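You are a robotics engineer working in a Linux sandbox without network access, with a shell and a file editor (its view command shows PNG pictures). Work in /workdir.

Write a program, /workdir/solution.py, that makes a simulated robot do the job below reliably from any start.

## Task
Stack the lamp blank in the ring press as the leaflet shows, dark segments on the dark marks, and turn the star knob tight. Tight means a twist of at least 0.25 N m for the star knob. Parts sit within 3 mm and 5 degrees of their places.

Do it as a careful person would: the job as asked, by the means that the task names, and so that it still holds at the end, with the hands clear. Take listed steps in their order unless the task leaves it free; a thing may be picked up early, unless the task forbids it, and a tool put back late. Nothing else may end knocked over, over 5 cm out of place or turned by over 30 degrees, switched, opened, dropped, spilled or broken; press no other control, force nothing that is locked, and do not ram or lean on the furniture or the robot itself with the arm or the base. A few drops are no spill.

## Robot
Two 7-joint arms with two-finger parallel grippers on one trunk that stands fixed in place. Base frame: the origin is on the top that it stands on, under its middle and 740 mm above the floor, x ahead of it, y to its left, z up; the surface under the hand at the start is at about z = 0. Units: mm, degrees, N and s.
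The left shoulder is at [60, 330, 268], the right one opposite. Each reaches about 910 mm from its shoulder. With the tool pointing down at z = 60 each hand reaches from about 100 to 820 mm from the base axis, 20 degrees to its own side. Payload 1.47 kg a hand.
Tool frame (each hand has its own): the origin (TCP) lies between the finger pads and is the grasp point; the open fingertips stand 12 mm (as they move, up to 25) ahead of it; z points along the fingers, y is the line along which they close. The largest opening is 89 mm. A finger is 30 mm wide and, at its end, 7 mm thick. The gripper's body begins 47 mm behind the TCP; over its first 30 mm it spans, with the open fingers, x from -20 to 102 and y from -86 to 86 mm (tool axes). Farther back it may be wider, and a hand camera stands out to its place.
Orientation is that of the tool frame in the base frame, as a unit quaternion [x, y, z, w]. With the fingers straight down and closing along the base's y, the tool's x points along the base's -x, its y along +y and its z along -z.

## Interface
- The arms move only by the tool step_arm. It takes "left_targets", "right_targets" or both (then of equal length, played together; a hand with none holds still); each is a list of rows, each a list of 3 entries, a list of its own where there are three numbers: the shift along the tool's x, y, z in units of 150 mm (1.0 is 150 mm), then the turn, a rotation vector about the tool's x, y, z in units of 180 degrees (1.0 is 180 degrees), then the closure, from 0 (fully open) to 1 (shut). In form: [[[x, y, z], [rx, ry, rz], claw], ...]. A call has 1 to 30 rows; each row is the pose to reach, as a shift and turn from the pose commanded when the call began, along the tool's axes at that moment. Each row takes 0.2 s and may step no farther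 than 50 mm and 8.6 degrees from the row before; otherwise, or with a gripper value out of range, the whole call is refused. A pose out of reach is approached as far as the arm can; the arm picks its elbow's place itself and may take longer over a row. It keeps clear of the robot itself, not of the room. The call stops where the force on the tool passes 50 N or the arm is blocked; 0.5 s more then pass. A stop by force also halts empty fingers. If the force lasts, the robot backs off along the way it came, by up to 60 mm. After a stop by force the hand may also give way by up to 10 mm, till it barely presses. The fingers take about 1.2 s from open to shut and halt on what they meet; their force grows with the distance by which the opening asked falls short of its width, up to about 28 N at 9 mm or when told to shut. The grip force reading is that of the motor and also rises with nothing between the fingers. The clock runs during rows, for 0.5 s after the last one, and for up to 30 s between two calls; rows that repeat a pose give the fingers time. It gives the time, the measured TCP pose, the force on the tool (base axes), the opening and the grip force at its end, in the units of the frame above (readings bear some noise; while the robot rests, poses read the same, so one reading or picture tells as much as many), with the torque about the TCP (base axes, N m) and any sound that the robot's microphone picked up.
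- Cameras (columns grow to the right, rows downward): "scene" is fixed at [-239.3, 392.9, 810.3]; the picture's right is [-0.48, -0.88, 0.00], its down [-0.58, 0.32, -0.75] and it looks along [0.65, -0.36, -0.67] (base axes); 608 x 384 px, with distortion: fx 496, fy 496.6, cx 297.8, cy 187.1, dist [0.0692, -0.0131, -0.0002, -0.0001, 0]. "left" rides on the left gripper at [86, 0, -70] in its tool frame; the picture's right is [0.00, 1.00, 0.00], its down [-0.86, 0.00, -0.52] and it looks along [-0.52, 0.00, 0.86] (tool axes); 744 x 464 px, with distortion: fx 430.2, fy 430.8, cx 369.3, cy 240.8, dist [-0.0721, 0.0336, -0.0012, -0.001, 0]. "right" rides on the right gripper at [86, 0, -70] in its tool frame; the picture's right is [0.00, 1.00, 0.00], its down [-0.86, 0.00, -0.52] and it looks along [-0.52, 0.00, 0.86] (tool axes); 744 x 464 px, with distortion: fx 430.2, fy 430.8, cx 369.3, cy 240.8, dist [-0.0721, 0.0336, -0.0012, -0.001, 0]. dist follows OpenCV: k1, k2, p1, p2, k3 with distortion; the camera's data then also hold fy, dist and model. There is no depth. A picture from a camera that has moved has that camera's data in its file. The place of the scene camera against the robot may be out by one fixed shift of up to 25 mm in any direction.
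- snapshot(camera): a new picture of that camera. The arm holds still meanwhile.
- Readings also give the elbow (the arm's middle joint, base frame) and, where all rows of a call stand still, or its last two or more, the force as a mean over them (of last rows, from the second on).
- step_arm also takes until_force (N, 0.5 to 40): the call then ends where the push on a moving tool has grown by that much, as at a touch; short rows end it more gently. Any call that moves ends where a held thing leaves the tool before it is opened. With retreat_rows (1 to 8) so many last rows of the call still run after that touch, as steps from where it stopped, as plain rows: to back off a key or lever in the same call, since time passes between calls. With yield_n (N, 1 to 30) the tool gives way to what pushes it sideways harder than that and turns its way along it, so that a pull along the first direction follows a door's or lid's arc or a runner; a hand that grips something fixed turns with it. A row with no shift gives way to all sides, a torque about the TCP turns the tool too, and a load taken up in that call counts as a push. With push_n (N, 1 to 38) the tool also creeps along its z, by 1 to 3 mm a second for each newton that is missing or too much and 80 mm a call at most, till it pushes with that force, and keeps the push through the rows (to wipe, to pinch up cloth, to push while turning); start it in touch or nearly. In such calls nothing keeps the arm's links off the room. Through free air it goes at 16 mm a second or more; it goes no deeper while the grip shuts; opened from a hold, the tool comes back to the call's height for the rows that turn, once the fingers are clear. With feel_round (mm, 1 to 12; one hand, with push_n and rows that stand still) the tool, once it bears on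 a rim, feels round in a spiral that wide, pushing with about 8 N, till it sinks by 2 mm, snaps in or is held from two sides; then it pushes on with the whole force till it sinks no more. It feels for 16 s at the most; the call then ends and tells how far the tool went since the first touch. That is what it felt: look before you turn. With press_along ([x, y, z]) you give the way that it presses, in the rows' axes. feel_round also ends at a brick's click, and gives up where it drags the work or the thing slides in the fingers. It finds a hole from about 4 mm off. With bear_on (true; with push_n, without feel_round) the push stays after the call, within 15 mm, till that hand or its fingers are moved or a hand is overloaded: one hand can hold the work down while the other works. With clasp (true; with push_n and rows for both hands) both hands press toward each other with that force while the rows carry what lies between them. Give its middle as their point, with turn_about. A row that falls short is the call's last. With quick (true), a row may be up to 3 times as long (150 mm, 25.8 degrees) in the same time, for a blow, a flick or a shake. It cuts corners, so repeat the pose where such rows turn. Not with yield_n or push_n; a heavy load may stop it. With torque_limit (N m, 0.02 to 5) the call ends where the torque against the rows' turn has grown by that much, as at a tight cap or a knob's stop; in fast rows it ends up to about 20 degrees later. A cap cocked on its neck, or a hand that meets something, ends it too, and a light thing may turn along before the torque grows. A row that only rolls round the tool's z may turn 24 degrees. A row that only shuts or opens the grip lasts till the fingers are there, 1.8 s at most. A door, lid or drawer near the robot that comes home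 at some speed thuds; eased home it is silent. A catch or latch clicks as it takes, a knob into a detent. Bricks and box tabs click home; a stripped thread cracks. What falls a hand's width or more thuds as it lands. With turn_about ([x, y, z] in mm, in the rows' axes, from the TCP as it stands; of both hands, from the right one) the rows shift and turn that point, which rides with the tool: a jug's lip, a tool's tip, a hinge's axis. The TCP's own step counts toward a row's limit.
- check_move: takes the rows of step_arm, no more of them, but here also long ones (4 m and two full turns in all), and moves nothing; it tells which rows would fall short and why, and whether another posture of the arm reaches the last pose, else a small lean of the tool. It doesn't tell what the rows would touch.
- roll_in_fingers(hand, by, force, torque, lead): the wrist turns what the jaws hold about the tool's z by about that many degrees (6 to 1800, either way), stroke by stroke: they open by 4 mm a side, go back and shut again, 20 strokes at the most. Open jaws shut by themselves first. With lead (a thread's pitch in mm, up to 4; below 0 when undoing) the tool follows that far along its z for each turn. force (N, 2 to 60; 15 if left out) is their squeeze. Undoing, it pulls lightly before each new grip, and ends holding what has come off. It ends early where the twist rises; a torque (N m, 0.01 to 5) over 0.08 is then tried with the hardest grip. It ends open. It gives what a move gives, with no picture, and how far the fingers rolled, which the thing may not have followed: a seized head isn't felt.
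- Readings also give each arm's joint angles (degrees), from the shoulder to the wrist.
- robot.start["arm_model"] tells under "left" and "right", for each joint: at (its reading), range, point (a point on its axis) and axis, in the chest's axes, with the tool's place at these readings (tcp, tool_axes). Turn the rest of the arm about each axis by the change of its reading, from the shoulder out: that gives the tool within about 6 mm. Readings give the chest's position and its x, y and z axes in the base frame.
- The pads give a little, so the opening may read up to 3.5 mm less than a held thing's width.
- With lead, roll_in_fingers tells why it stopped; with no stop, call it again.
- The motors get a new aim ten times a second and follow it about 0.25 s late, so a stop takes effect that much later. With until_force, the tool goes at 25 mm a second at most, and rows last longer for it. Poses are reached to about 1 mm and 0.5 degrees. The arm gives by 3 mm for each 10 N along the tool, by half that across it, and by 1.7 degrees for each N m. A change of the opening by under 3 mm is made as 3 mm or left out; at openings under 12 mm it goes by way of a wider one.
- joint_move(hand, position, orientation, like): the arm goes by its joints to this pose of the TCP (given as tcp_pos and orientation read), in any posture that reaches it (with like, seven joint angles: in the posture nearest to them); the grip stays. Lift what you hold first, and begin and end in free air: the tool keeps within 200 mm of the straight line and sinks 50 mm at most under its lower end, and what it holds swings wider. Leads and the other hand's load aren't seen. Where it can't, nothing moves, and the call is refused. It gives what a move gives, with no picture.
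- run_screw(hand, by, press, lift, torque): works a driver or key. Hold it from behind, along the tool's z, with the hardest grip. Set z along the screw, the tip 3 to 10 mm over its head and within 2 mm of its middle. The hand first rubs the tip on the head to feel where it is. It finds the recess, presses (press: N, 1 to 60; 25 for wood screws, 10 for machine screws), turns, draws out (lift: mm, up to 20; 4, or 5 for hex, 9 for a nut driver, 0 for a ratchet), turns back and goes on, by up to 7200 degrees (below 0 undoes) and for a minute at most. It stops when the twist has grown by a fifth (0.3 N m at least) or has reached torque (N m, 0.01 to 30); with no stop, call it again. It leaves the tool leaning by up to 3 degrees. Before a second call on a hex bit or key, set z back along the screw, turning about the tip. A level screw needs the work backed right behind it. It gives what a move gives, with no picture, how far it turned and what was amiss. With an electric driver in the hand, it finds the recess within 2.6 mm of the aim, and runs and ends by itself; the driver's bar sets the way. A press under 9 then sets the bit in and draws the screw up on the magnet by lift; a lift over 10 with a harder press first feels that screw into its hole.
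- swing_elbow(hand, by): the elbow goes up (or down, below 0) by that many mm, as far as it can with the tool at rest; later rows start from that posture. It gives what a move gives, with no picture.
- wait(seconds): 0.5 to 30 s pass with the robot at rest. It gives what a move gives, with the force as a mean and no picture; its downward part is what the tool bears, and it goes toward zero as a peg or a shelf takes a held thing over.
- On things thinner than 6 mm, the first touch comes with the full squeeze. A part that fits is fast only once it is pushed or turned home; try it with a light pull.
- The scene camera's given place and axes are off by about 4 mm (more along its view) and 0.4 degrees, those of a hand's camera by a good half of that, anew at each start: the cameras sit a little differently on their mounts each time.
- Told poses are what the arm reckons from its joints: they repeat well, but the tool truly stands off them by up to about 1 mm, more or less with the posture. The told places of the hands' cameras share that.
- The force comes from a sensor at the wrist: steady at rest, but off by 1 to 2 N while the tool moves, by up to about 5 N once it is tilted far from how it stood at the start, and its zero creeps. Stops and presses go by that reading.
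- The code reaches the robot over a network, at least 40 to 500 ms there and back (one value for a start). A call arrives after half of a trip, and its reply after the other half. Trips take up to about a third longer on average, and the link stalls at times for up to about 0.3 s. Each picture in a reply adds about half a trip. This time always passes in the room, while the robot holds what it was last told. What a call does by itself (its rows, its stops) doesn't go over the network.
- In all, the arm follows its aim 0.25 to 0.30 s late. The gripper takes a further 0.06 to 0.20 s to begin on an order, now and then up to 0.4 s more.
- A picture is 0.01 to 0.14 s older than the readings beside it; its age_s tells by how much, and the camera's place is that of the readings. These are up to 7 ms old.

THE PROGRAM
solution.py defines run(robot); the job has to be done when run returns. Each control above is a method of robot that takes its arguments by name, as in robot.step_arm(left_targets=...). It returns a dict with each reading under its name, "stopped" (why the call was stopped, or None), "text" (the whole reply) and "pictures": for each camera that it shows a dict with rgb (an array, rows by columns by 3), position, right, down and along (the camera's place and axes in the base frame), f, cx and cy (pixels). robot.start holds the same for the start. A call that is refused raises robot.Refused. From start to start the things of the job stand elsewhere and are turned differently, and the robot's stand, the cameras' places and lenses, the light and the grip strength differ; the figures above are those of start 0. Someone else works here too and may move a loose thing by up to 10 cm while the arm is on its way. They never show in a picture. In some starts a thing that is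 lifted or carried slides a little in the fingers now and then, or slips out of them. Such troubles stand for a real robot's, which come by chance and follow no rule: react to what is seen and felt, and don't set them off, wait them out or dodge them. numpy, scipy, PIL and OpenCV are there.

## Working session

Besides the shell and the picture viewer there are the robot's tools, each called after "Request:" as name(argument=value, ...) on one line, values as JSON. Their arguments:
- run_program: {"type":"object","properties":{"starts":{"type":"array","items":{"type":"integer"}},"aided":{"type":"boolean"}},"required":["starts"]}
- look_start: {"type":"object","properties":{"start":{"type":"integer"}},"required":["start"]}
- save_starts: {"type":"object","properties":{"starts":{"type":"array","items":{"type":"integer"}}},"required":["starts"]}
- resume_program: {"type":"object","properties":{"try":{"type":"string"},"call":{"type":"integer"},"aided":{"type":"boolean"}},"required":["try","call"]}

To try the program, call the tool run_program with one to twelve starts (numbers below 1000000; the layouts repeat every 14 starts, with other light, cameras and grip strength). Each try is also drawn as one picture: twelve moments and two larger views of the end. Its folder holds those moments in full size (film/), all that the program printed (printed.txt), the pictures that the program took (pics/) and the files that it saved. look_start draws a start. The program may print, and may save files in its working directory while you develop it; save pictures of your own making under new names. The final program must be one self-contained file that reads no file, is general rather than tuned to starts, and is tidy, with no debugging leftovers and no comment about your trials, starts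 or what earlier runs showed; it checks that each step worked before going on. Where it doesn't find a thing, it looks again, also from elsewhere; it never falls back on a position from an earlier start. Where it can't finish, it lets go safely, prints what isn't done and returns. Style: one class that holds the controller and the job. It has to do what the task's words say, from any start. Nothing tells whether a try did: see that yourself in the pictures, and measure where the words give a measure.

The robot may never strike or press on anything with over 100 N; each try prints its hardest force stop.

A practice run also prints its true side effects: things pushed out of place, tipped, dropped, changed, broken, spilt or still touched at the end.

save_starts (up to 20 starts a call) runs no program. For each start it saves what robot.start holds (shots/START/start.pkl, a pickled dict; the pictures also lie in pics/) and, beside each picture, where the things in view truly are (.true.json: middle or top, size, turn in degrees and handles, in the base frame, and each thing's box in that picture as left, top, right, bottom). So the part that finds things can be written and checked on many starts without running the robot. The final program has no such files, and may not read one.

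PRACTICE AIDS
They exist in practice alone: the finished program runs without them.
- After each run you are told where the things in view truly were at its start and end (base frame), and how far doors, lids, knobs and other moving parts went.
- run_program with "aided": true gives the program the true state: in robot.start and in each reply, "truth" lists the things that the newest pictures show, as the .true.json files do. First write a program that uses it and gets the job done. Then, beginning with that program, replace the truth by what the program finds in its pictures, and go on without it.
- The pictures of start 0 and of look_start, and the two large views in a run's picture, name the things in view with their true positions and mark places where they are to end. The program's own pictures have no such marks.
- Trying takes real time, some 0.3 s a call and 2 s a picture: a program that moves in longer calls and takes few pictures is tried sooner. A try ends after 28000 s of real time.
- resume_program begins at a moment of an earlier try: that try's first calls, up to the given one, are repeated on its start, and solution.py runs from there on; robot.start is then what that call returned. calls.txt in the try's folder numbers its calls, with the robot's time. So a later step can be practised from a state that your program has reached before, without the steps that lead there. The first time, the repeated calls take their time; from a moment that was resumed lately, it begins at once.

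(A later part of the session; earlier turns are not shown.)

```bash
cd /workdir && cat conf.json && wc -l src/*.py && cat src/e_plan.py
```

```text
{"probe":1}
   329 src/a_geo.py
   119 src/b_vis.py
   168 src/c_fit.py
   465 src/d_find.py
   280 src/e_plan.py
   388 src/f_job.py
   558 src/g_work.py
  2307 total


# ---------------------------------------------------------------- keeping clear

HOVER = 62.0
JOINT_WEIGHT = np.array([1.0, 1.2, 0.8, 0.8, 0.45, 0.5, 0.25])
TABLE = solid(pose((0, 0, -500)), (3000, 3000, 500))
CEILING = solid(pose((0, 0, 1350)), (3000, 3000, 500))


def hand_balls(opening):
    """Balls that cover a gripper and its camera, as rows of centre (tool axes) and radius."""
    side = np.array([(0, 24, -126, 42), (3, 27, -75, 42), (0, opening / 2 + 28, -52, 26), (0, opening / 2 + 10, -20, 23),
                     (0, opening / 2 + 5, fingertip(opening) - 12, 20)])
    return np.vstack([side, side * (1, -1, 1, 1), [(-32, 0, -100, 42), (89, 0, -83, 27), (56, 0, -110, 29)]])


def load_balls(bodies):
    """Balls that cover held solids, which are given in tool axes."""
    rows = []
    for body in bodies:
        half = body.half + (body.radius, body.radius, 0)
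        counts = np.ceil(half / 22).astype(int)
        cells = (np.indices(counts).reshape(3, -1).T * 2 + 1 - counts) * half / counts
        cells = cells[gap_to(solid(np.eye(4), body.half, body.radius), cells) < 2]
        rows.append(np.c_[carry(body.frame, cells), np.full(len(cells), 0.8 * norm(half / counts))])
    return np.vstack(rows + [np.zeros((0, 4))])


def hand_points(opening):
    """Points that cover the surface of a gripper and its camera, in tool axes."""
    points = []
    for low, high in finger_boxes(opening) + BODY_BOXES:
        lines = [np.linspace(a, b, int((b - a) / 9) + 2) for a, b in zip(low, high)]
        grid = np.stack(np.meshgrid(*lines), -1).reshape(-1, 3)
        points.append(grid[((grid == low) | (grid == high)).any(1)])
    return np.vstack(points)


def part_points(kind):
    return np.vstack([edges_of(outline, z, 6)[:, :3] for outline, bottom, top in prisms(kind) for z in (bottom, top)]
                     + [at_height(outline, top) for outline, _, top in prisms(kind)])


def all_balls(hand, joints, carried):
    """Centres and radii of the balls of an arm and of those that it carries."""
    origins, axes = link_frames(hand, joints)
    centres = origins[..., None, 6, :] + np.einsum('...ij,nj->...ni', axes[..., 6, :, :], carried[:, :3])
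    return np.concatenate([arm_balls(hand, joints), centres], -2), np.r_[ARM_BALLS[:, 4], carried[:, 3]]


def make_gauge(hand, keep_off, carried, other=None):
    """A function that tells, for sets of joint angles, by how much each ball is farther than need be from each
    obstacle. keep_off lists (solid, distance); other holds the balls of the other arm."""
    links = np.r_[BALL_LINK, np.full(len(carried), 6)]
    moving = np.arange(len(links)) > 3
    one, two = np.nonzero((links[:, None] < 2) & (links > 3) | (links[:, None] == 3) & (links == 6))

    def gauge(joints):
        centres, radii = all_balls(hand, np.atleast_2d(joints), carried)
        slack = [norm(centres[:, one] - centres[:, two]) - radii[one] - radii[two] - 8]
        centres, radii = centres[:, moving], radii[moving]
        slack += [gap_to(body, centres) - radii - distance for body, distance in keep_off]
        if other is not None:
            slack.append((norm(centres[:, :, None] - other[0][3:]) - other[1][3:]).min(2) - radii - 28)
        return np.concatenate(slack, 1)
    return gauge


def joint_distance(one, other):
    return norm((np.asarray(one) - other) * JOINT_WEIGHT)


def nearness(one, other):
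    """1 for the same posture, falling to 0 for quite different ones."""
    return np.exp(-(joint_distance(one, other) / 28) ** 2)


def strain(joints):
    """A cost for joints near their stops and for an arm near full stretch."""
    room = np.minimum(joints - JOINT_RANGE[:, 0], JOINT_RANGE[:, 1] - joints)
    return (np.maximum(32 - room, 0) ** 2).sum(-1) / 12 + np.maximum(50 - joints[..., 3], 0) ** 2 / 10


def find_path(gauge, start, goals, random, rounds=500):
    """Joint angles that lead by straight steps from start to one of the goals, or None.

    What is too near an obstacle at either end may stay that near, but come no nearer.
    """
    floor = np.minimum(0, np.minimum(gauge(start)[0], gauge(goals).min(0)) - 1.5)

    def free_part(a, b):
        line = np.linspace(a, b, int(joint_distance(a, b) / 1.5) + 2)[1:]
        blocked = np.flatnonzero((gauge(line) < floor).any(1))
        return line if len(blocked) == 0 else line[:max(blocked[0] - 1, 0)], len(blocked) == 0

    def grow(tree, target):
        near = tree[int(np.argmin(joint_distance([path[-1] for path in tree], target)))]
        line, whole = free_part(near[-1], target)
        if len(line):
            tree.append(near + [line[-1]])
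        return len(line) > 0, whole

    for goal in goals:
        if free_part(start, goal)[1]:
            return [start, goal]
    trees = [[[start]], [[goal] for goal in goals]]
    for k in range(rounds):
        between = start + (goals[random.integers(len(goals))] - start) * random.random()
        target = between + random.normal(size=7) * min(8 + 0.25 * k, 70) / JOINT_WEIGHT ** 0.5
        one, other = trees[k % 2], trees[1 - k % 2]
        if grow(one, np.clip(target, JOINT_RANGE[:, 0] + 12, JOINT_RANGE[:, 1] - 12))[0] and grow(other, one[-1][-1])[1]:
            path = trees[0][-1] + trees[1][-1][-2::-1]
            break
    else:
        return None
    for _ in range(40):
        if len(path) > 2:
            i, j = sorted(random.choice(len(path) - 1, 2, replace=False))
            a, b = (path[n] + (path[n + 1] - path[n]) * random.random() for n in (i, j))
            if free_part(a, b)[1]:
                path = path[:i + 1] + [a, b] + path[j + 1:]
    short = [0]
    while short[-1] < len(path) - 1:
        short.append(next(j for j in range(len(path) - 1, short[-1], -1)
                          if j == short[-1] + 1 or free_part(path[short[-1]], path[j])[1]))
    return [path[n] for n in short]


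def lowered(hand, joints, in_tool, z):
    """The nearest posture in which a load hangs level with its foot at z, over the same place; else the same one."""
    load = tool_pose(hand, joints) @ in_tool
    tipping = np.cross(load[:3, 2], (0, 0, 1))
    tool = pose((*load[:2, 3], z), Rotation.from_rotvec(tipping).as_matrix() @ load[:3, :3]) @ inverse(in_tool)
    near = np.vstack([postures(hand, tool, joints[6] + np.arange(-30, 31, 2.0), 12), np.full(7, 1e3)])
    distances = joint_distance(near, joints)
    return near[distances.argmin()] if distances.min() < 70 else joints


def low_path(hand, gauge, path, in_tool):
    """Bends a path so that its load stays level and low, as far as that leaves the path free."""
    points = [path[0]]
    for start, end in zip(path, path[1:]):
        length = norm(np.diff(link_frames(hand, np.linspace(start, end, 20))[0][:, 6], axis=0)).sum()
        points += list(np.linspace(start, end, int(max(length / 130, joint_distance(start, end) / 45)) + 2)[1:])
    first, last = (tool_pose(hand, joints) @ in_tool for joints in (path[0], path[-1]))
    floor = np.minimum(0, gauge(np.array(points)).min(0) - 3)
    for k in list(range(1, len(points) - 1)) * 2:
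        load = tool_pose(hand, points[k]) @ in_tool
        z = max([HOVER + 8] + [end[2, 3] + 40 - apart(load, end) for end in (first, last) if end[2, 3] > 2 * HOVER])
        for height in z + np.array([0, 30, 70, 120]):
            joints = lowered(hand, points[k], in_tool, height) if height < load[2, 3] + 10 else points[k]
            if (gauge(np.linspace(joints, [points[k - 1], points[k + 1]], 12).reshape(-1, 7)) >= floor).all():
                points[k] = joints
                break
    return points


def hand_gap(tools, points, bodies):
    """The least distance of tool points from solids, on the straight way through some tool poses."""
    cloud = [carry(tools[0], points)]
    for start, end in zip(tools, tools[1:]):
        count = int(norm(end[:3, 3] - start[:3, 3]) / 14) + 1
        cloud += list(np.linspace(carry(start, points), carry(end, points), count + 1)[1:])
    cloud = np.vstack(cloud)
    middle = (cloud.min(0) + cloud.max(0)) / 2
    extent = norm(cloud - middle).max()
    return min([gap_to(body, cloud).min() for body in bodies if gap_to(body, middle) < extent + 20], default=20.0)


# ---------------------------------------------------------------- places to look from

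def viewing_pose(target, yaw, lean, distance):
    """A tool pose in which the hand's camera looks at a point from a distance."""
    axes = tool_axes(yaw, lean)
    return pose(target - axes @ (distance * CAMERA_AXIS + CAMERA_PLACE), axes)


def sureness(eye, places):
    """The chance that a part in plain view at each of some places is found."""
    return 0.97 - 0.8 * ramp(norm(places - eye), 400, 900)


def in_sight(tool, places, bodies):
    """For each of some places, the chance that a part there is found from a tool pose, with solids in the way."""
    eye = carry(tool, CAMERA_PLACE)
    x, y, z = ((places - eye) @ tool[:3, :3] @ turn(1, -31.3)).T
    inside = np.flatnonzero((np.abs(y) < 0.75 * z) & (x < 0.45 * z) & (x > -0.3 * z))
    sights = np.linspace(places[inside], eye, 12)[1:]
    free = np.min([gap_to(body, sights).min(0) for body in bodies], 0) > 12
    return np.isin(np.arange(len(places)), inside[free]) * sureness(eye, places)


# ---------------------------------------------------------------- grips

def make_grip(kind, centre, across, width, lean, depth, short=False):
    """A grip that closes along the direction across, with the pads' lowest corner that deep under the part's top.
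    Its tool pose is in the part's frame. The middle of what the pads cover lies at centre; in a short grip only their
    front reaches it. Its doubt is a cost for all that makes it less sure. Where the hand can't lean that far on the
    table, the part is put down on an edge, in the pose rest, and falls flat from there."""
    axes, usual = tool_axes(across - 90, lean), min(KINDS[kind].height - 1.8, 15.5)
    x, back = np.meshgrid(np.linspace(-15, 15, 31), np.arange(41.0))
    pad = np.c_[x.ravel(), 0 * x.ravel(), fingertip(width) - back.ravel()] @ axes.T
    lowest = pad[pad[:, 2].argmin()]
    covered = pad[np.abs(pad[:, 2] - lowest[2] - depth + 12) < 12]
    middle = lowest - 3 * turn(2, across - 90)[:, 0] if short else (covered.min(0) + covered.max(0)) / 2
    doubt = 1.5 * abs(lean - 36) * (kind != 'star knob' or lean != 0) + 40 * (width > KINDS[kind].width) + 30 * short
    rest = pose(axes=tool_axes(across - 90, min(lean, 63)) @ axes.T)
    corners = np.vstack([at_height(outline, bottom) for outline, bottom, _ in prisms(kind)])
    return Record(tool=pose((*(centre - middle[:2]), KINDS[kind].height - depth - lowest[2]), axes), width=width,
                  lean=lean, doubt=doubt + 9 * max(usual - depth, 0), rest=raised(rest, -carry(rest, corners)[:, 2].min()))


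def fitting_grips(kind):
    """The grips with which a part can be put in the press; the hand leans so that it passes the rod."""
    size, middle = KINDS[kind], np.zeros(2)
    if 'segment' in kind:
        return [make_grip(kind, np.array([0, side * aside]), 90 + 90 * side, size.width, lean, depth) for side in (-1, 1)
                for lean, depth, aside in ((36, 15.5, 0), (45, 15.5, 0), (55, 8, 13))]
    if kind == 'star knob':
        return [make_grip(kind, middle, 30, size.width, 0, 16)]
    return [make_grip(kind, middle, 0, size.width, lean, min(size.height - 1.8, 17)) for lean in (41, 50)]


def fetching_grips(kind):
    """All grips that can move a part about the table, the surest first."""
    size = KINDS[kind]
    holds = [(np.zeros(2), across, size.width) for across in ((30, 0) if kind == 'star knob' else (0,))]
    if 'segment' in kind:
        holds = [(np.array(centre), across + half_turn, width) for half_turn in (0, 180) for centre, across, width in
                 (((0, 0), 0, 30), ((4, 4.6), 67.5, 57.4), ((4, -4.6), 112.5, 57.4), ((13, 0), 90, 62))]
    depths = {min(size.height - 1.8, depth) for depth in (17 if kind == 'shoulder disc' else 20, 13, 7)}
    grips = [make_grip(kind, *hold, lean, depth, short) for hold in holds for lean in (-25, 0, 20, 38, 48, 56, 63, 77, 89)
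             for depth in depths for short in (False, True)[:1 + (30 < lean < 70 and depth > 7)]]
    # These are for a segment that stands on its broad side and for the knob upside down.
    grips += [make_grip(kind, np.array([16.5, 0]), 270, 61, 89, 24, True)] * ('segment' in kind)
    grips += [make_grip(kind, np.zeros(2), 30, size.width, 150, 51.5)] * (kind == 'star knob')
    return sorted(grips, key=lambda grip: grip.doubt)


def card_grips():
    """The grips that take the leaflet's face by a side edge, abreast of its centre of weight."""
    face = card_solids(np.eye(4))[0].frame
    return [Record(tool=face @ pose((CARD_FACE / 2 - 75, end * (CARD_WIDTH / 2 - 13), 0),
                                    turn(2, -end * lean) @ turn(0, 90 * end) @ turn(2, roll)), width=2.5, rest=TENT)
            for end, lean, roll in product((1, -1), (-15, 10, 28, 45), (0, 180))]


def card_way(tool):
    """The tool poses by which a hand comes along its fingers to a grip on the leaflet and lifts it."""
    return [tool @ pose((0, 0, -70)), tool, raised(tool, HOVER)]


def symmetries(kind, step=20):
    """Turns about its own axis that leave a part looking the same."""
    return (0,) if 'segment' in kind else range(0, 360, 60) if kind == 'star knob' else range(0, 360, step)


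def like_poses(part, step=20):
    """The poses that a part can be taken to have; for one that stands on edge, either face may count as its top."""
    flipped = part.frame @ pose((0, 0, KINDS[part.kind].height), turn(0, 180))
    frames = [part.frame] + [flipped] * bool(len(prisms(part.kind)) == 1 and tilt_of(flipped) < 130)
    return [frame @ flat_pose(0, 0, yaw) for frame in frames for yaw in symmetries(part.kind, step)]


def load_of(hand, kind, grip):
    """A thing as a hand holds it with a grip; its frame is in tool axes."""
    return Record(hand=hand, kind=kind, frame=inverse(grip.tool), width=grip.width, rest=grip.rest)


def footing(load):
    """The frame, in tool axes, that lies flat on the table when a load is put down."""
    return load.frame @ inverse(load.rest)


def way_off(tool, slant):
    """The shift that lifts a hand off a part along the pads: straight up, or with a slant also back along the fingers."""
    away = np.array([*(slant * -tool[:2, 2]), 1])
    away -= (away @ tool[:3, 1]) * tool[:3, 1]
    return away * HOVER / max(away[2], 0.6)
```

```bash
cd /workdir && cat src/f_job.py
```

```text
# ---------------------------------------------------------------- the job

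STROKE = 210.0
TRAVEL_COST = 0.4
CARD_JAWS = 50.0


def without(things, *gone):
    return [thing for thing in things if not any(thing is other for other in gone)]


class LampBlankJob:
    """Looks round, plans each move against what it has seen, and builds the stack part by part."""

    def __init__(self, robot):
        self.robot, self.state = robot, robot.start
        self.random = np.random.default_rng(1)
        self.closure = {hand: 0.0 for hand in HANDS}
        self.mounts = {hand: np.zeros(6) for hand in HANDS}
        self.grey = {hand: np.float32(1) for hand in HANDS}
        self.press = self.sides = self.card = self.card_home = self.held = None
        self.loose, self.stack, self.sightings, self.mishaps = [], [], [], []
        self.places, self.unseen, self.tight = np.zeros((0, 3)), np.zeros(0), False
        self.astray = 0

    # ------------------------------------------------------------ readings

    def tool(self, hand):
        return pose(self.state[hand + '_tcp_pos'], Rotation.from_quat(self.state[hand + '_orientation']).as_matrix())

    def joints(self, hand):
        return np.array(self.state[hand + '_joint angles'], float)

    def opening(self, hand):
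        return float(self.state[hand + '_opening'])

    def force(self, hand):
        return np.array(self.state[hand + '_wrist_force'], float)

    def wound(self, hand):
        """The last joint's angle, counted as a roll of the tool."""
        return self.joints(hand)[6] * JOINT_SIGN[hand][6]

    # ------------------------------------------------------------ moving

    def rows_to(self, hand, goals, step):
        """Rows that lead in straight lines through some tool poses."""
        rows, last = [], np.zeros(6)
        for goal in goals:
            move = inverse(self.tool(hand)) @ goal
            end = np.r_[move[:3, 3], Rotation.from_matrix(move[:3, :3]).as_rotvec(degrees=True)]
            count = int(max(norm((end - last)[:3]) / step, norm((end - last)[3:]) / 8)) + 1
            rows += [[list(row[:3] / 150), list(row[3:] / 180), self.closure[hand]]
                     for row in np.linspace(last, end, count + 1)[1:]]
            last = end
        return rows

    def slide(self, hand, *goals, step=25.0, **stops):
        """Moves the tool straight through some poses; tells whether it got there without a stop."""
        self.state = self.robot.step_arm(**{hand + '_targets': self.rows_to(hand, goals, step)[:30]}, **stops)
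        return not self.state['stopped'] and norm(self.tool(hand)[:3, 3] - goals[-1][:3, 3]) < 4

    def roll(self, hand, by, step=21.0, **stops):
        """Turns the tool about its own z, which is clockwise where it points down."""
        angles = np.linspace(0, by, int(abs(by) / step) + 2)[1:]
        rows = [[[0, 0, 0], [0, 0, angle / 180], self.closure[hand]] for angle in angles]
        self.state = self.robot.step_arm(**{hand + '_targets': rows}, **stops)

    def set_jaws(self, hand, opening):
        self.closure[hand] = float(np.clip(1 - opening / FULL_OPENING, 0, 1))
        self.state = self.robot.step_arm(**{hand + '_targets': [[[0, 0, 0], [0, 0, 0], self.closure[hand]]]})

    def swing(self, hand, joints, splits=3):
        """One move by the joints, made in halves if it is refused; tells whether the arm came to stand as planned."""
        goal = tool_pose(hand, joints)
        try:
            self.state = self.robot.joint_move(hand=hand, position=list(goal[:3, 3]), like=list(joints),
                                               orientation=list(Rotation.from_matrix(goal[:3, :3]).as_quat()))
        except self.robot.Refused:
            halfway = (self.joints(hand) + joints) / 2
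            return splits > 0 and self.swing(hand, halfway, splits - 1) and self.swing(hand, joints, splits - 1)
        astray = norm(arm_balls(hand, self.joints(hand)) - arm_balls(hand, joints)).max()
        return not self.state['stopped'] and astray < 45 and norm(self.tool(hand)[:3, 3] - goal[:3, 3]) < 5

    def follow(self, hand, path):
        """Follows a path in pieces so short that the arm's own way between their ends is the planned one."""
        for start, end in zip(path, path[1:]):
            tcp = link_frames(hand, np.linspace(start, end, 20))[0][:, 6]
            pieces = max(np.abs((end - start) / (40, 30, 40, 40, 60, 50, 150)).max(), norm(np.diff(tcp, axis=0)).sum() / 260)
            if not all(self.swing(hand, joints) for joints in np.linspace(start, end, int(pieces) + 2)[1:]):
                return False
        return True

    def travel(self, hand, options):
        """Takes the arm round all obstacles to the best of some postures. Gives its index, or None."""
        penalty = np.zeros(len(options.cost))
        for least in (-13, -16, -19, -22):
            cost = options.cost + penalty + TRAVEL_COST * joint_distance(options.joints, self.joints(hand))
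            best = np.argsort(cost)[:8]
            best = best[cost[best] < cost[best[0]] + 25]
            self.make_way(hand, options.joints[best[:1]])
            gauge = self.gauge(hand)
            best = best[gauge(options.joints[best]).min(1) > least]
            path = find_path(gauge, self.joints(hand), options.joints[best], self.random) if len(best) else None
            loaded = self.held and self.held.hand == hand
            if path is not None and self.follow(hand, low_path(hand, gauge, path, footing(self.held)) if loaded else path):
                return int(np.argmin(joint_distance(options.joints, path[-1])))
            if loaded and not self.holds():
                break
            self.mishaps.append((hand, options.joints[np.argmin(cost)]))
            penalty += 80 * nearness(options.joints, options.joints[np.argmin(cost)])
        return None

    def make_way(self, hand, goals):
        """Folds the other arm away if it stands near the way to some postures."""
        other = HANDS[hand == 'left']
        centres, radii = all_balls(hand, np.linspace(self.joints(hand), goals, 6), self.carried(hand))

        def room_left(joints):
            """The room beside the other arm's outer links along the way, and beside its shoulder at the end."""
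            its_centres, its_radii = all_balls(other, joints, self.carried(other))
            room = (norm(centres[..., None, :] - its_centres) - radii[:, None]).min((1, 2)) - its_radii
            return np.r_[room[:, 11:].min(), room[-1, 4:11].min()]

        def crowding(joints):
            return (np.maximum(((160, 80), (36, 36)) - room_left(joints), 0) * ((2, 4), (20, 30))).sum()

        if (room_left(self.joints(other)) < (70, 40)).any():
            rests = self.rests(other)
            cost = rests.cost + np.array([crowding(joints) for joints in rests.joints])
            if cost.min() < crowding(self.joints(other)) - 20:
                cost += TRAVEL_COST * joint_distance(rests.joints, self.joints(other))
                gauge = self.gauge(other)
                for index in np.argsort(cost)[:4]:
                    path = find_path(gauge, self.joints(other), rests.joints[index:index + 1], self.random, 250)
                    if path is not None and self.follow(other, path):
                        break

    def rests(self, hand):
        """Free postures with the hand pointing down, well above the table and if possible over it."""
        joints = self.random.uniform((-160, -50, -50, 70, 0, -25, 0), (160, 40, 50, 155, 0, 25, 0), (1500, 7))
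        joints[:, 5] += 180 - joints[:, 3] - joints[:, 1]
        joints = joints * JOINT_SIGN[hand] + np.eye(7)[6] * self.joints(hand).clip(-120, 120)
        slack, tcp = self.gauge(hand)(joints).min(1), link_frames(hand, joints)[0][:, 6]
        cost = np.maximum(30 - slack, 0) + 1e3 * (slack < -8) + np.maximum(230 - tcp[:, 2], 0) + strain(joints)
        cost += 0.3 * np.maximum(-inside_table(self.press, self.sides, tcp), 0)
        best = np.argsort(cost)[:300]
        return Record(joints=joints[best], cost=cost[best])

    # ------------------------------------------------------------ what there is to keep clear of

    def card_bodies(self):
        return [] if self.card is None else card_solids(self.card)

    def stack_bodies(self):
        return [body for part in self.stack for body in part_solids(part.kind, part.frame)]

    def blocks(self):
        """The prisms of the press and of all parts known to lie flat."""
        parts = self.stack + [part for part in self.loose if on_table(part.frame)]
        return placed(PRESS_PRISMS, self.press) + [block for part in parts for block in placed(prisms(part.kind), part.frame)]

    def room_bodies(self, hand):
        """Walls and the fixed parts of the robot, each with the distance to keep from it."""
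        other = HANDS[hand == 'left']
        fixed = TRUNK + PEDESTALS[other] + PEDESTALS[hand][2:] + [post(*SHOULDER[other][:2], 66, 340, 210)]
        return [(wall, 24) for wall in side_solids(self.press, self.sides)] + [(body, 18) for body in fixed] + [(CEILING, 0)]

    def table_bodies(self):
        """The table, with room for any part that lies on it, and what stands higher on it."""
        x, y = self.press[:2, 3]
        tall = [post(x, y, ROD_RADIUS, ROD_TOP)] + [post(x, y, 84, 45)] * bool(self.stack)
        tall += [body for part in self.stack[8:] for body in part_solids(part.kind, part.frame)]
        return [(TABLE, 42)] + [(body, 15) for body in tall] + [(body, 18) for body in self.card_bodies()]

    def carried(self, hand, held=None):
        held = held or self.held
        if held and held.hand == hand:
            return np.vstack([hand_balls(held.width), load_balls(part_solids(held.kind, held.frame))])
        return hand_balls(self.opening(hand))

    def gauge(self, hand, planned=None):
        """The gauge for an arm as things stand or, for a planned load, with the other arm out of the way.
        A load also has to stay low, over the table and fairly upright."""
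        other, held = HANDS[hand == 'left'], planned or self.held
        gauge = make_gauge(hand, self.room_bodies(hand) + self.table_bodies(), self.carried(hand, held),
                           None if planned else all_balls(other, self.joints(other), self.carried(other)))

        def loaded(joints):
            origins, axes = link_frames(hand, np.atleast_2d(joints))
            return np.c_[gauge(joints), 340 - origins[:, 6, 2], inside_table(self.press, self.sides, origins[:, 6]),
                         300 * (axes[:, 6, 2] @ footing(held)[:3, 2] - 0.6)]
        return loaded if held and held.hand == hand else gauge

    # ------------------------------------------------------------ planning

    def approaches(self, hand, ways, opening, bodies, load=(), tolls=None):
        """The postures from which the hand can follow one of some ways, each a list of tool poses, with their costs.
        The ways may have tolls, which add to these."""
        carried = np.vstack([hand_balls(opening), load_balls(load)])
        room = make_gauge(hand, self.room_bodies(hand), carried)
        above, low = (make_gauge(hand, self.table_bodies(), balls) for balls in (carried, carried[:0]))
        points, found = hand_points(opening), []
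        for index, tools in enumerate(ways):
            last = postures(hand, tools[-1])
            gap = hand_gap(tools, points, bodies) if len(last) else 0
            joints = postures(hand, tools[0])[::2] if gap > 2.5 else []
            if len(joints) == 0:
                continue
            chain, slack = joints, np.minimum(room(joints).min(1), above(joints).min(1) + 30)
            usable, cost = above(joints).min(1) > -11, strain(joints) + 4 * max(9 - gap, 0)
            cost += 0 if tolls is None else tolls[index]
            for tool in tools[1:]:
                following = np.vstack([postures(hand, tool), np.full(7, 1e3)])
                jumps = joint_distance(chain[:, None], following)
                chain, usable = following[jumps.argmin(1)], usable & (jumps.min(1) < 40)
                slack = np.minimum(slack, np.minimum(room(chain).min(1), low(chain).min(1) + 6))
                cost += strain(chain) / (len(tools) - 1) + 2 * np.maximum(jumps.min(1) - 18, 0)
            cost += np.maximum(30 - slack, 0) ** 2 / 12
            cost += sum(60 * nearness(joints, shunned) for whose, shunned in self.mishaps if whose == hand)
            found += [(cost[k], index, joints[k]) for k in np.argsort(cost) if usable[k] and slack[k] > -8][:40]
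        found = sorted(found, key=lambda item: item[0])[:360]
        if not found:
            return None
        cost, index, joints = map(np.array, zip(*found))
        return Record(cost=cost, index=index, joints=joints)

    def neighbours(self, but=None):
        """The solids that a hand near the table has to miss."""
        parts = [body for part in without(self.loose, but) for body in part_solids(part.kind, part.frame)]
        grown = [solid(body.frame, body.half, skin=5) for body in self.card_bodies()]
        return parts + grown + press_solids(self.press) + FIXTURES + HULLS

    def seats(self, kind):
        """The free places of a kind of part in the press."""
        if 'segment' not in kind:
            top = self.stack[-1].frame[2, 3] + KINDS[self.stack[-1].kind].height
            return [raised(self.press, top)]
        seats = [self.press @ flat_pose(0, 0, 90 * k + 45 * (kind == 'pale segment')) @ pose((SLOT_RADIUS, 0, PLATE_TOP))
                 for k in range(4)]
        return [seat for seat in seats if all(apart(seat, part.frame) > 20 for part in self.stack)]

    @staticmethod
    def ways_in(kind, seat):
        """Lists of poses through which a part can go to its seat; it is aimed from the second.
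        Segments come in from outside over the fence, so that they wedge their neighbours apart; where room is short
        out there, they lean in a little."""
        if 'segment' in kind:
            return [[seat @ pose((x, 0, z), turn(1, -tip)) for x, z in ((start, 80), (out, 46), (out, 8), (0, 8), (0, 0))]
                    for start, out, tip in ((28, 6, 0), (8, 6, 0), (3, 3, 3.5))]
        return [[raised(seat, ROD_TOP + above - seat[2, 3]) for above in (45, 20)] + [seat]]

    def plan_put(self, load, spot=None):
        """Options for taking a load to a spot on the table or, with none given, to a seat in the press."""
        places = [place @ flat_pose(0, 0, yaw) @ load.rest for place in (self.seats(load.kind) if spot is None else [spot])
                  for yaw in (range(0, 360, 20) if load.kind == 'star knob' else symmetries(load.kind))]
        if spot is None:
            ways = [way for place in places for way in self.ways_in(load.kind, place)]
            bodies = [body for body in self.neighbours() if body.frame[2, 3] + body.half[2] > FENCE_TOP + 1]
        else:
            ways, bodies = [[raised(place, HOVER), place] for place in places], self.neighbours() + self.stack_bodies()
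        options = self.approaches(load.hand, [[frame @ inverse(load.frame) for frame in way] for way in ways], load.width + 2,
                                  bodies, part_solids(load.kind, load.frame),
                                  [12 * tilt_of(way[-1]) * (spot is None) for way in ways])
        return options and Record(**vars(options), ways=ways)

    def plan_grip(self, hand, part, grip):
        """Options for taking a part with a grip, from straight above if there is room, else along the fingers."""
        corners = np.vstack([box_corners(*box) for box in finger_boxes(grip.width) + finger_boxes(grip.width + 18) + BODY_BOXES])
        tools = [frame @ grip.tool for frame in like_poses(part)]
        tools = [tool for tool in tools if carry(tool, corners)[:, 2].min() > 0.4 and len(postures(hand, tool))]
        if not tools:
            return None
        bodies, points = self.neighbours(part) + self.stack_bodies(), part_points(part.kind)
        real = without(bodies, *HULLS)
        least = min(hand_gap([part.frame], points, real) - 0.5, 5)
        for play, slant in ((18, 0), (9, 0), (18, 1), (9, 1)):
            ways = [[shifted(tool, way_off(tool, slant)), tool] for tool in tools
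                    if hand_gap([part.frame, shifted(part.frame, way_off(tool, slant))], points, real) > least]
            options = self.approaches(hand, ways, grip.width + play, bodies, tolls=[60 * abs(way[1][2, 1]) for way in ways])
            if options:
                options.cost += 40 * (play < 18) + 20 * slant + grip.doubt
                return Record(**vars(options), ways=ways, hand=hand, part=part, grip=grip, play=play, spot=None)
        return None

    def best_plan(self, pairs, limit=np.inf):
        """The cheapest of some pairs of a pick and a put that have a free way between them and cost less than limit.
        The pick's costs then include what follows."""
        choices = [Record(pick=pick, put=put, first=TRAVEL_COST * joint_distance(pick.joints, self.joints(pick.hand))[:, None],
                          cost=pick.cost[:, None] + put.cost + TRAVEL_COST * joint_distance(pick.joints[:, None], put.joints))
                   for pick, put in pairs if pick and put]
        for _ in range(6 * bool(choices)):
            choice = min(choices, key=lambda choice: (choice.first + choice.cost).min())
            pick, put, totals = choice.pick, choice.put, choice.first + choice.cost
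            i, j = np.unravel_index(totals.argmin(), totals.shape)
            if totals[i, j] > limit:
                break
            load = load_of(pick.hand, pick.part.kind, pick.grip)
            path = find_path(self.gauge(pick.hand, load), pick.joints[i], put.joints[j:j + 1], self.random, 150)
            like_pick = nearness(pick.joints, pick.joints[i])
            if path is not None:
                return Record(**{**vars(pick), 'cost': choice.cost.min(1) + 200 * (like_pick < 0.2)}, total=totals[i, j])
            choice.cost += 400 * np.outer(like_pick, nearness(put.joints, put.joints[j])) ** 0.25
        return None

    def plan_transfer(self, parts):
        """How to bring one of some like parts into the press: straight or, where that is awkward or it doesn't lie
        flat on the table, by way of a spot where it is gripped anew."""
        kind = parts[0].kind
        puts = [(hand, grip, self.plan_put(load_of(hand, kind, grip))) for hand in HANDS for grip in fitting_grips(kind)]
        puts = [entry for entry in puts if entry[2]]
        if not puts:
            return None
        best = self.best_plan((self.plan_grip(hand, part, grip), put) for part in parts if on_table(part.frame)
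                              for hand, grip, put in puts)
        least = min(put.cost.min() + grip.doubt for _, grip, put in puts)
        for part in parts:
            if best is None or best.total > least + 190:
                best = self.plan_fetch(part, puts, least, np.inf if best is None else best.total - 30) or best
        return best

    def plan_fetch(self, part, puts, least, limit):
        """A plan that takes a part to a spot from which it goes into the press at not much over the least cost."""
        picks = (self.plan_grip(hand, part, grip) for grip in fetching_grips(part.kind) for hand in HANDS)
        picks = sorted(islice(filter(None, picks), 12), key=lambda pick: pick.cost.min())[:5]
        if not picks or picks[0].cost.min() + least > limit:
            return None
        others, self.loose, plan = self.loose, without(self.loose, part), None
        for k, spot in enumerate(self.spots(part, {hand for hand, _, _ in puts}, picks[0].hand)):
            there = Record(kind=part.kind, frame=spot)
            onward = self.best_plan(((self.plan_grip(hand, there, grip), put) for hand, grip, put in puts), least + 130 + 2 * k)
            plan = onward and self.best_plan((pick, self.plan_put(load_of(pick.hand, part.kind, pick.grip), spot)) for pick in picks)
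            if plan:
                plan.spot, plan.total = spot, plan.total + onward.cost.min()
                break
        self.loose = others
        return plan if plan and plan.total < limit else None

    def spots(self, part, takers, bringer):
        """Free places on the table, those first that both arms concerned reach with ease."""
        points = level_grid(flat_pose(300, 0), 600, 30, 10).reshape(-1, 3)
        size = norm(prisms(part.kind)[0][0]).max()
        bodies = self.neighbours(part)
        room = np.min([gap_to(body, points) for body in bodies] + [inside_table(self.press, self.sides, points) - 40], 0) - size

        def unease(hand):
            return np.maximum(np.abs(norm(points[:, :2] - SHOULDER[hand][:2]) - 470) - 90, 0)

        cost = np.min([unease(hand) for hand in takers], 0) + unease(bringer) + 2 * np.maximum(90 - room, 0)
        cost += 0.1 * norm(points - self.press[:3, 3]) + 1e4 * (room < 15)
        cost += 30 * (norm(points[:, None] - self.places[self.unseen > 0.5]) < size + 30).sum(1)
        chosen = []
        for point in points[np.argsort(cost)[:int((cost < 1e4).sum())]]:
            if len(chosen) < 20 and all(norm(point - other) > 70 for other in chosen):
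                chosen.append(point)
        return [flat_pose(*point[:2], yaw) for point in chosen
                for yaw in (range(0, 360, 45) if 'segment' in part.kind else (0,))]

    def plan_card(self, spots):
        """How to take the leaflet to one of some spots, which are given with their costs."""
        card, self.card, pairs = self.card, None, []
        bodies = self.neighbours() + self.stack_bodies()
        for hand, grip in product(HANDS, card_grips()):
            ways = [card_way(card @ grip.tool)]
            own = hand_gap(ways[0][:2], hand_points(CARD_JAWS), card_solids(card))
            pick = self.approaches(hand, ways, CARD_JAWS, bodies) if own > 4 else None
            if pick:
                ways = [card_way(spot @ TENT @ grip.tool)[::-1] for spot, _ in spots]
                put = self.approaches(hand, ways, CARD_JAWS, bodies, card_solids(inverse(grip.tool)), [cost for _, cost in spots])
                pairs.append((Record(**vars(pick), hand=hand, part=Record(kind='leaflet'), grip=grip, put=put, ways=ways), put))
        plan, self.card = self.best_plan(pairs), card
        return plan

    def card_spots(self):
        """Places for the pitched leaflet with their costs: off the press, the parts and what hasn't been seen."""
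        bodies = [body for part in self.loose for body in part_solids(part.kind, part.frame)] + FIXTURES
        rims = np.vstack([solid_corners(body) for body in bodies + [post(*self.press[:2, 3], 170, 10)]])
        taken = at_height(np.unique(rims[:, :2].round(), axis=0), 10)
        points, spots = level_grid(self.press, 630, 30, 0).reshape(-1, 3), []
        for yaw in range(0, 360, 15):
            corners = points[:, None] + solid_corners(TENT_ROOM) @ turn(2, yaw).T
            inside = points[inside_table(self.press, self.sides, corners).min(1) > 25]
            room, cover = (gap_to(TENT_ROOM, (others - inside[:, None]) @ turn(2, yaw)) for others in (taken, self.places))
            costs = 3 * np.maximum(90 - room.min(1), 0) + 4 * (cover < 40) @ self.unseen.clip(0, 1)
            spots += [(flat_pose(*point[:2], yaw), cost) for point, cost, gap in zip(inside, costs, room.min(1)) if gap > 15]
        return sorted(spots, key=lambda spot: spot[1])[:300]
```

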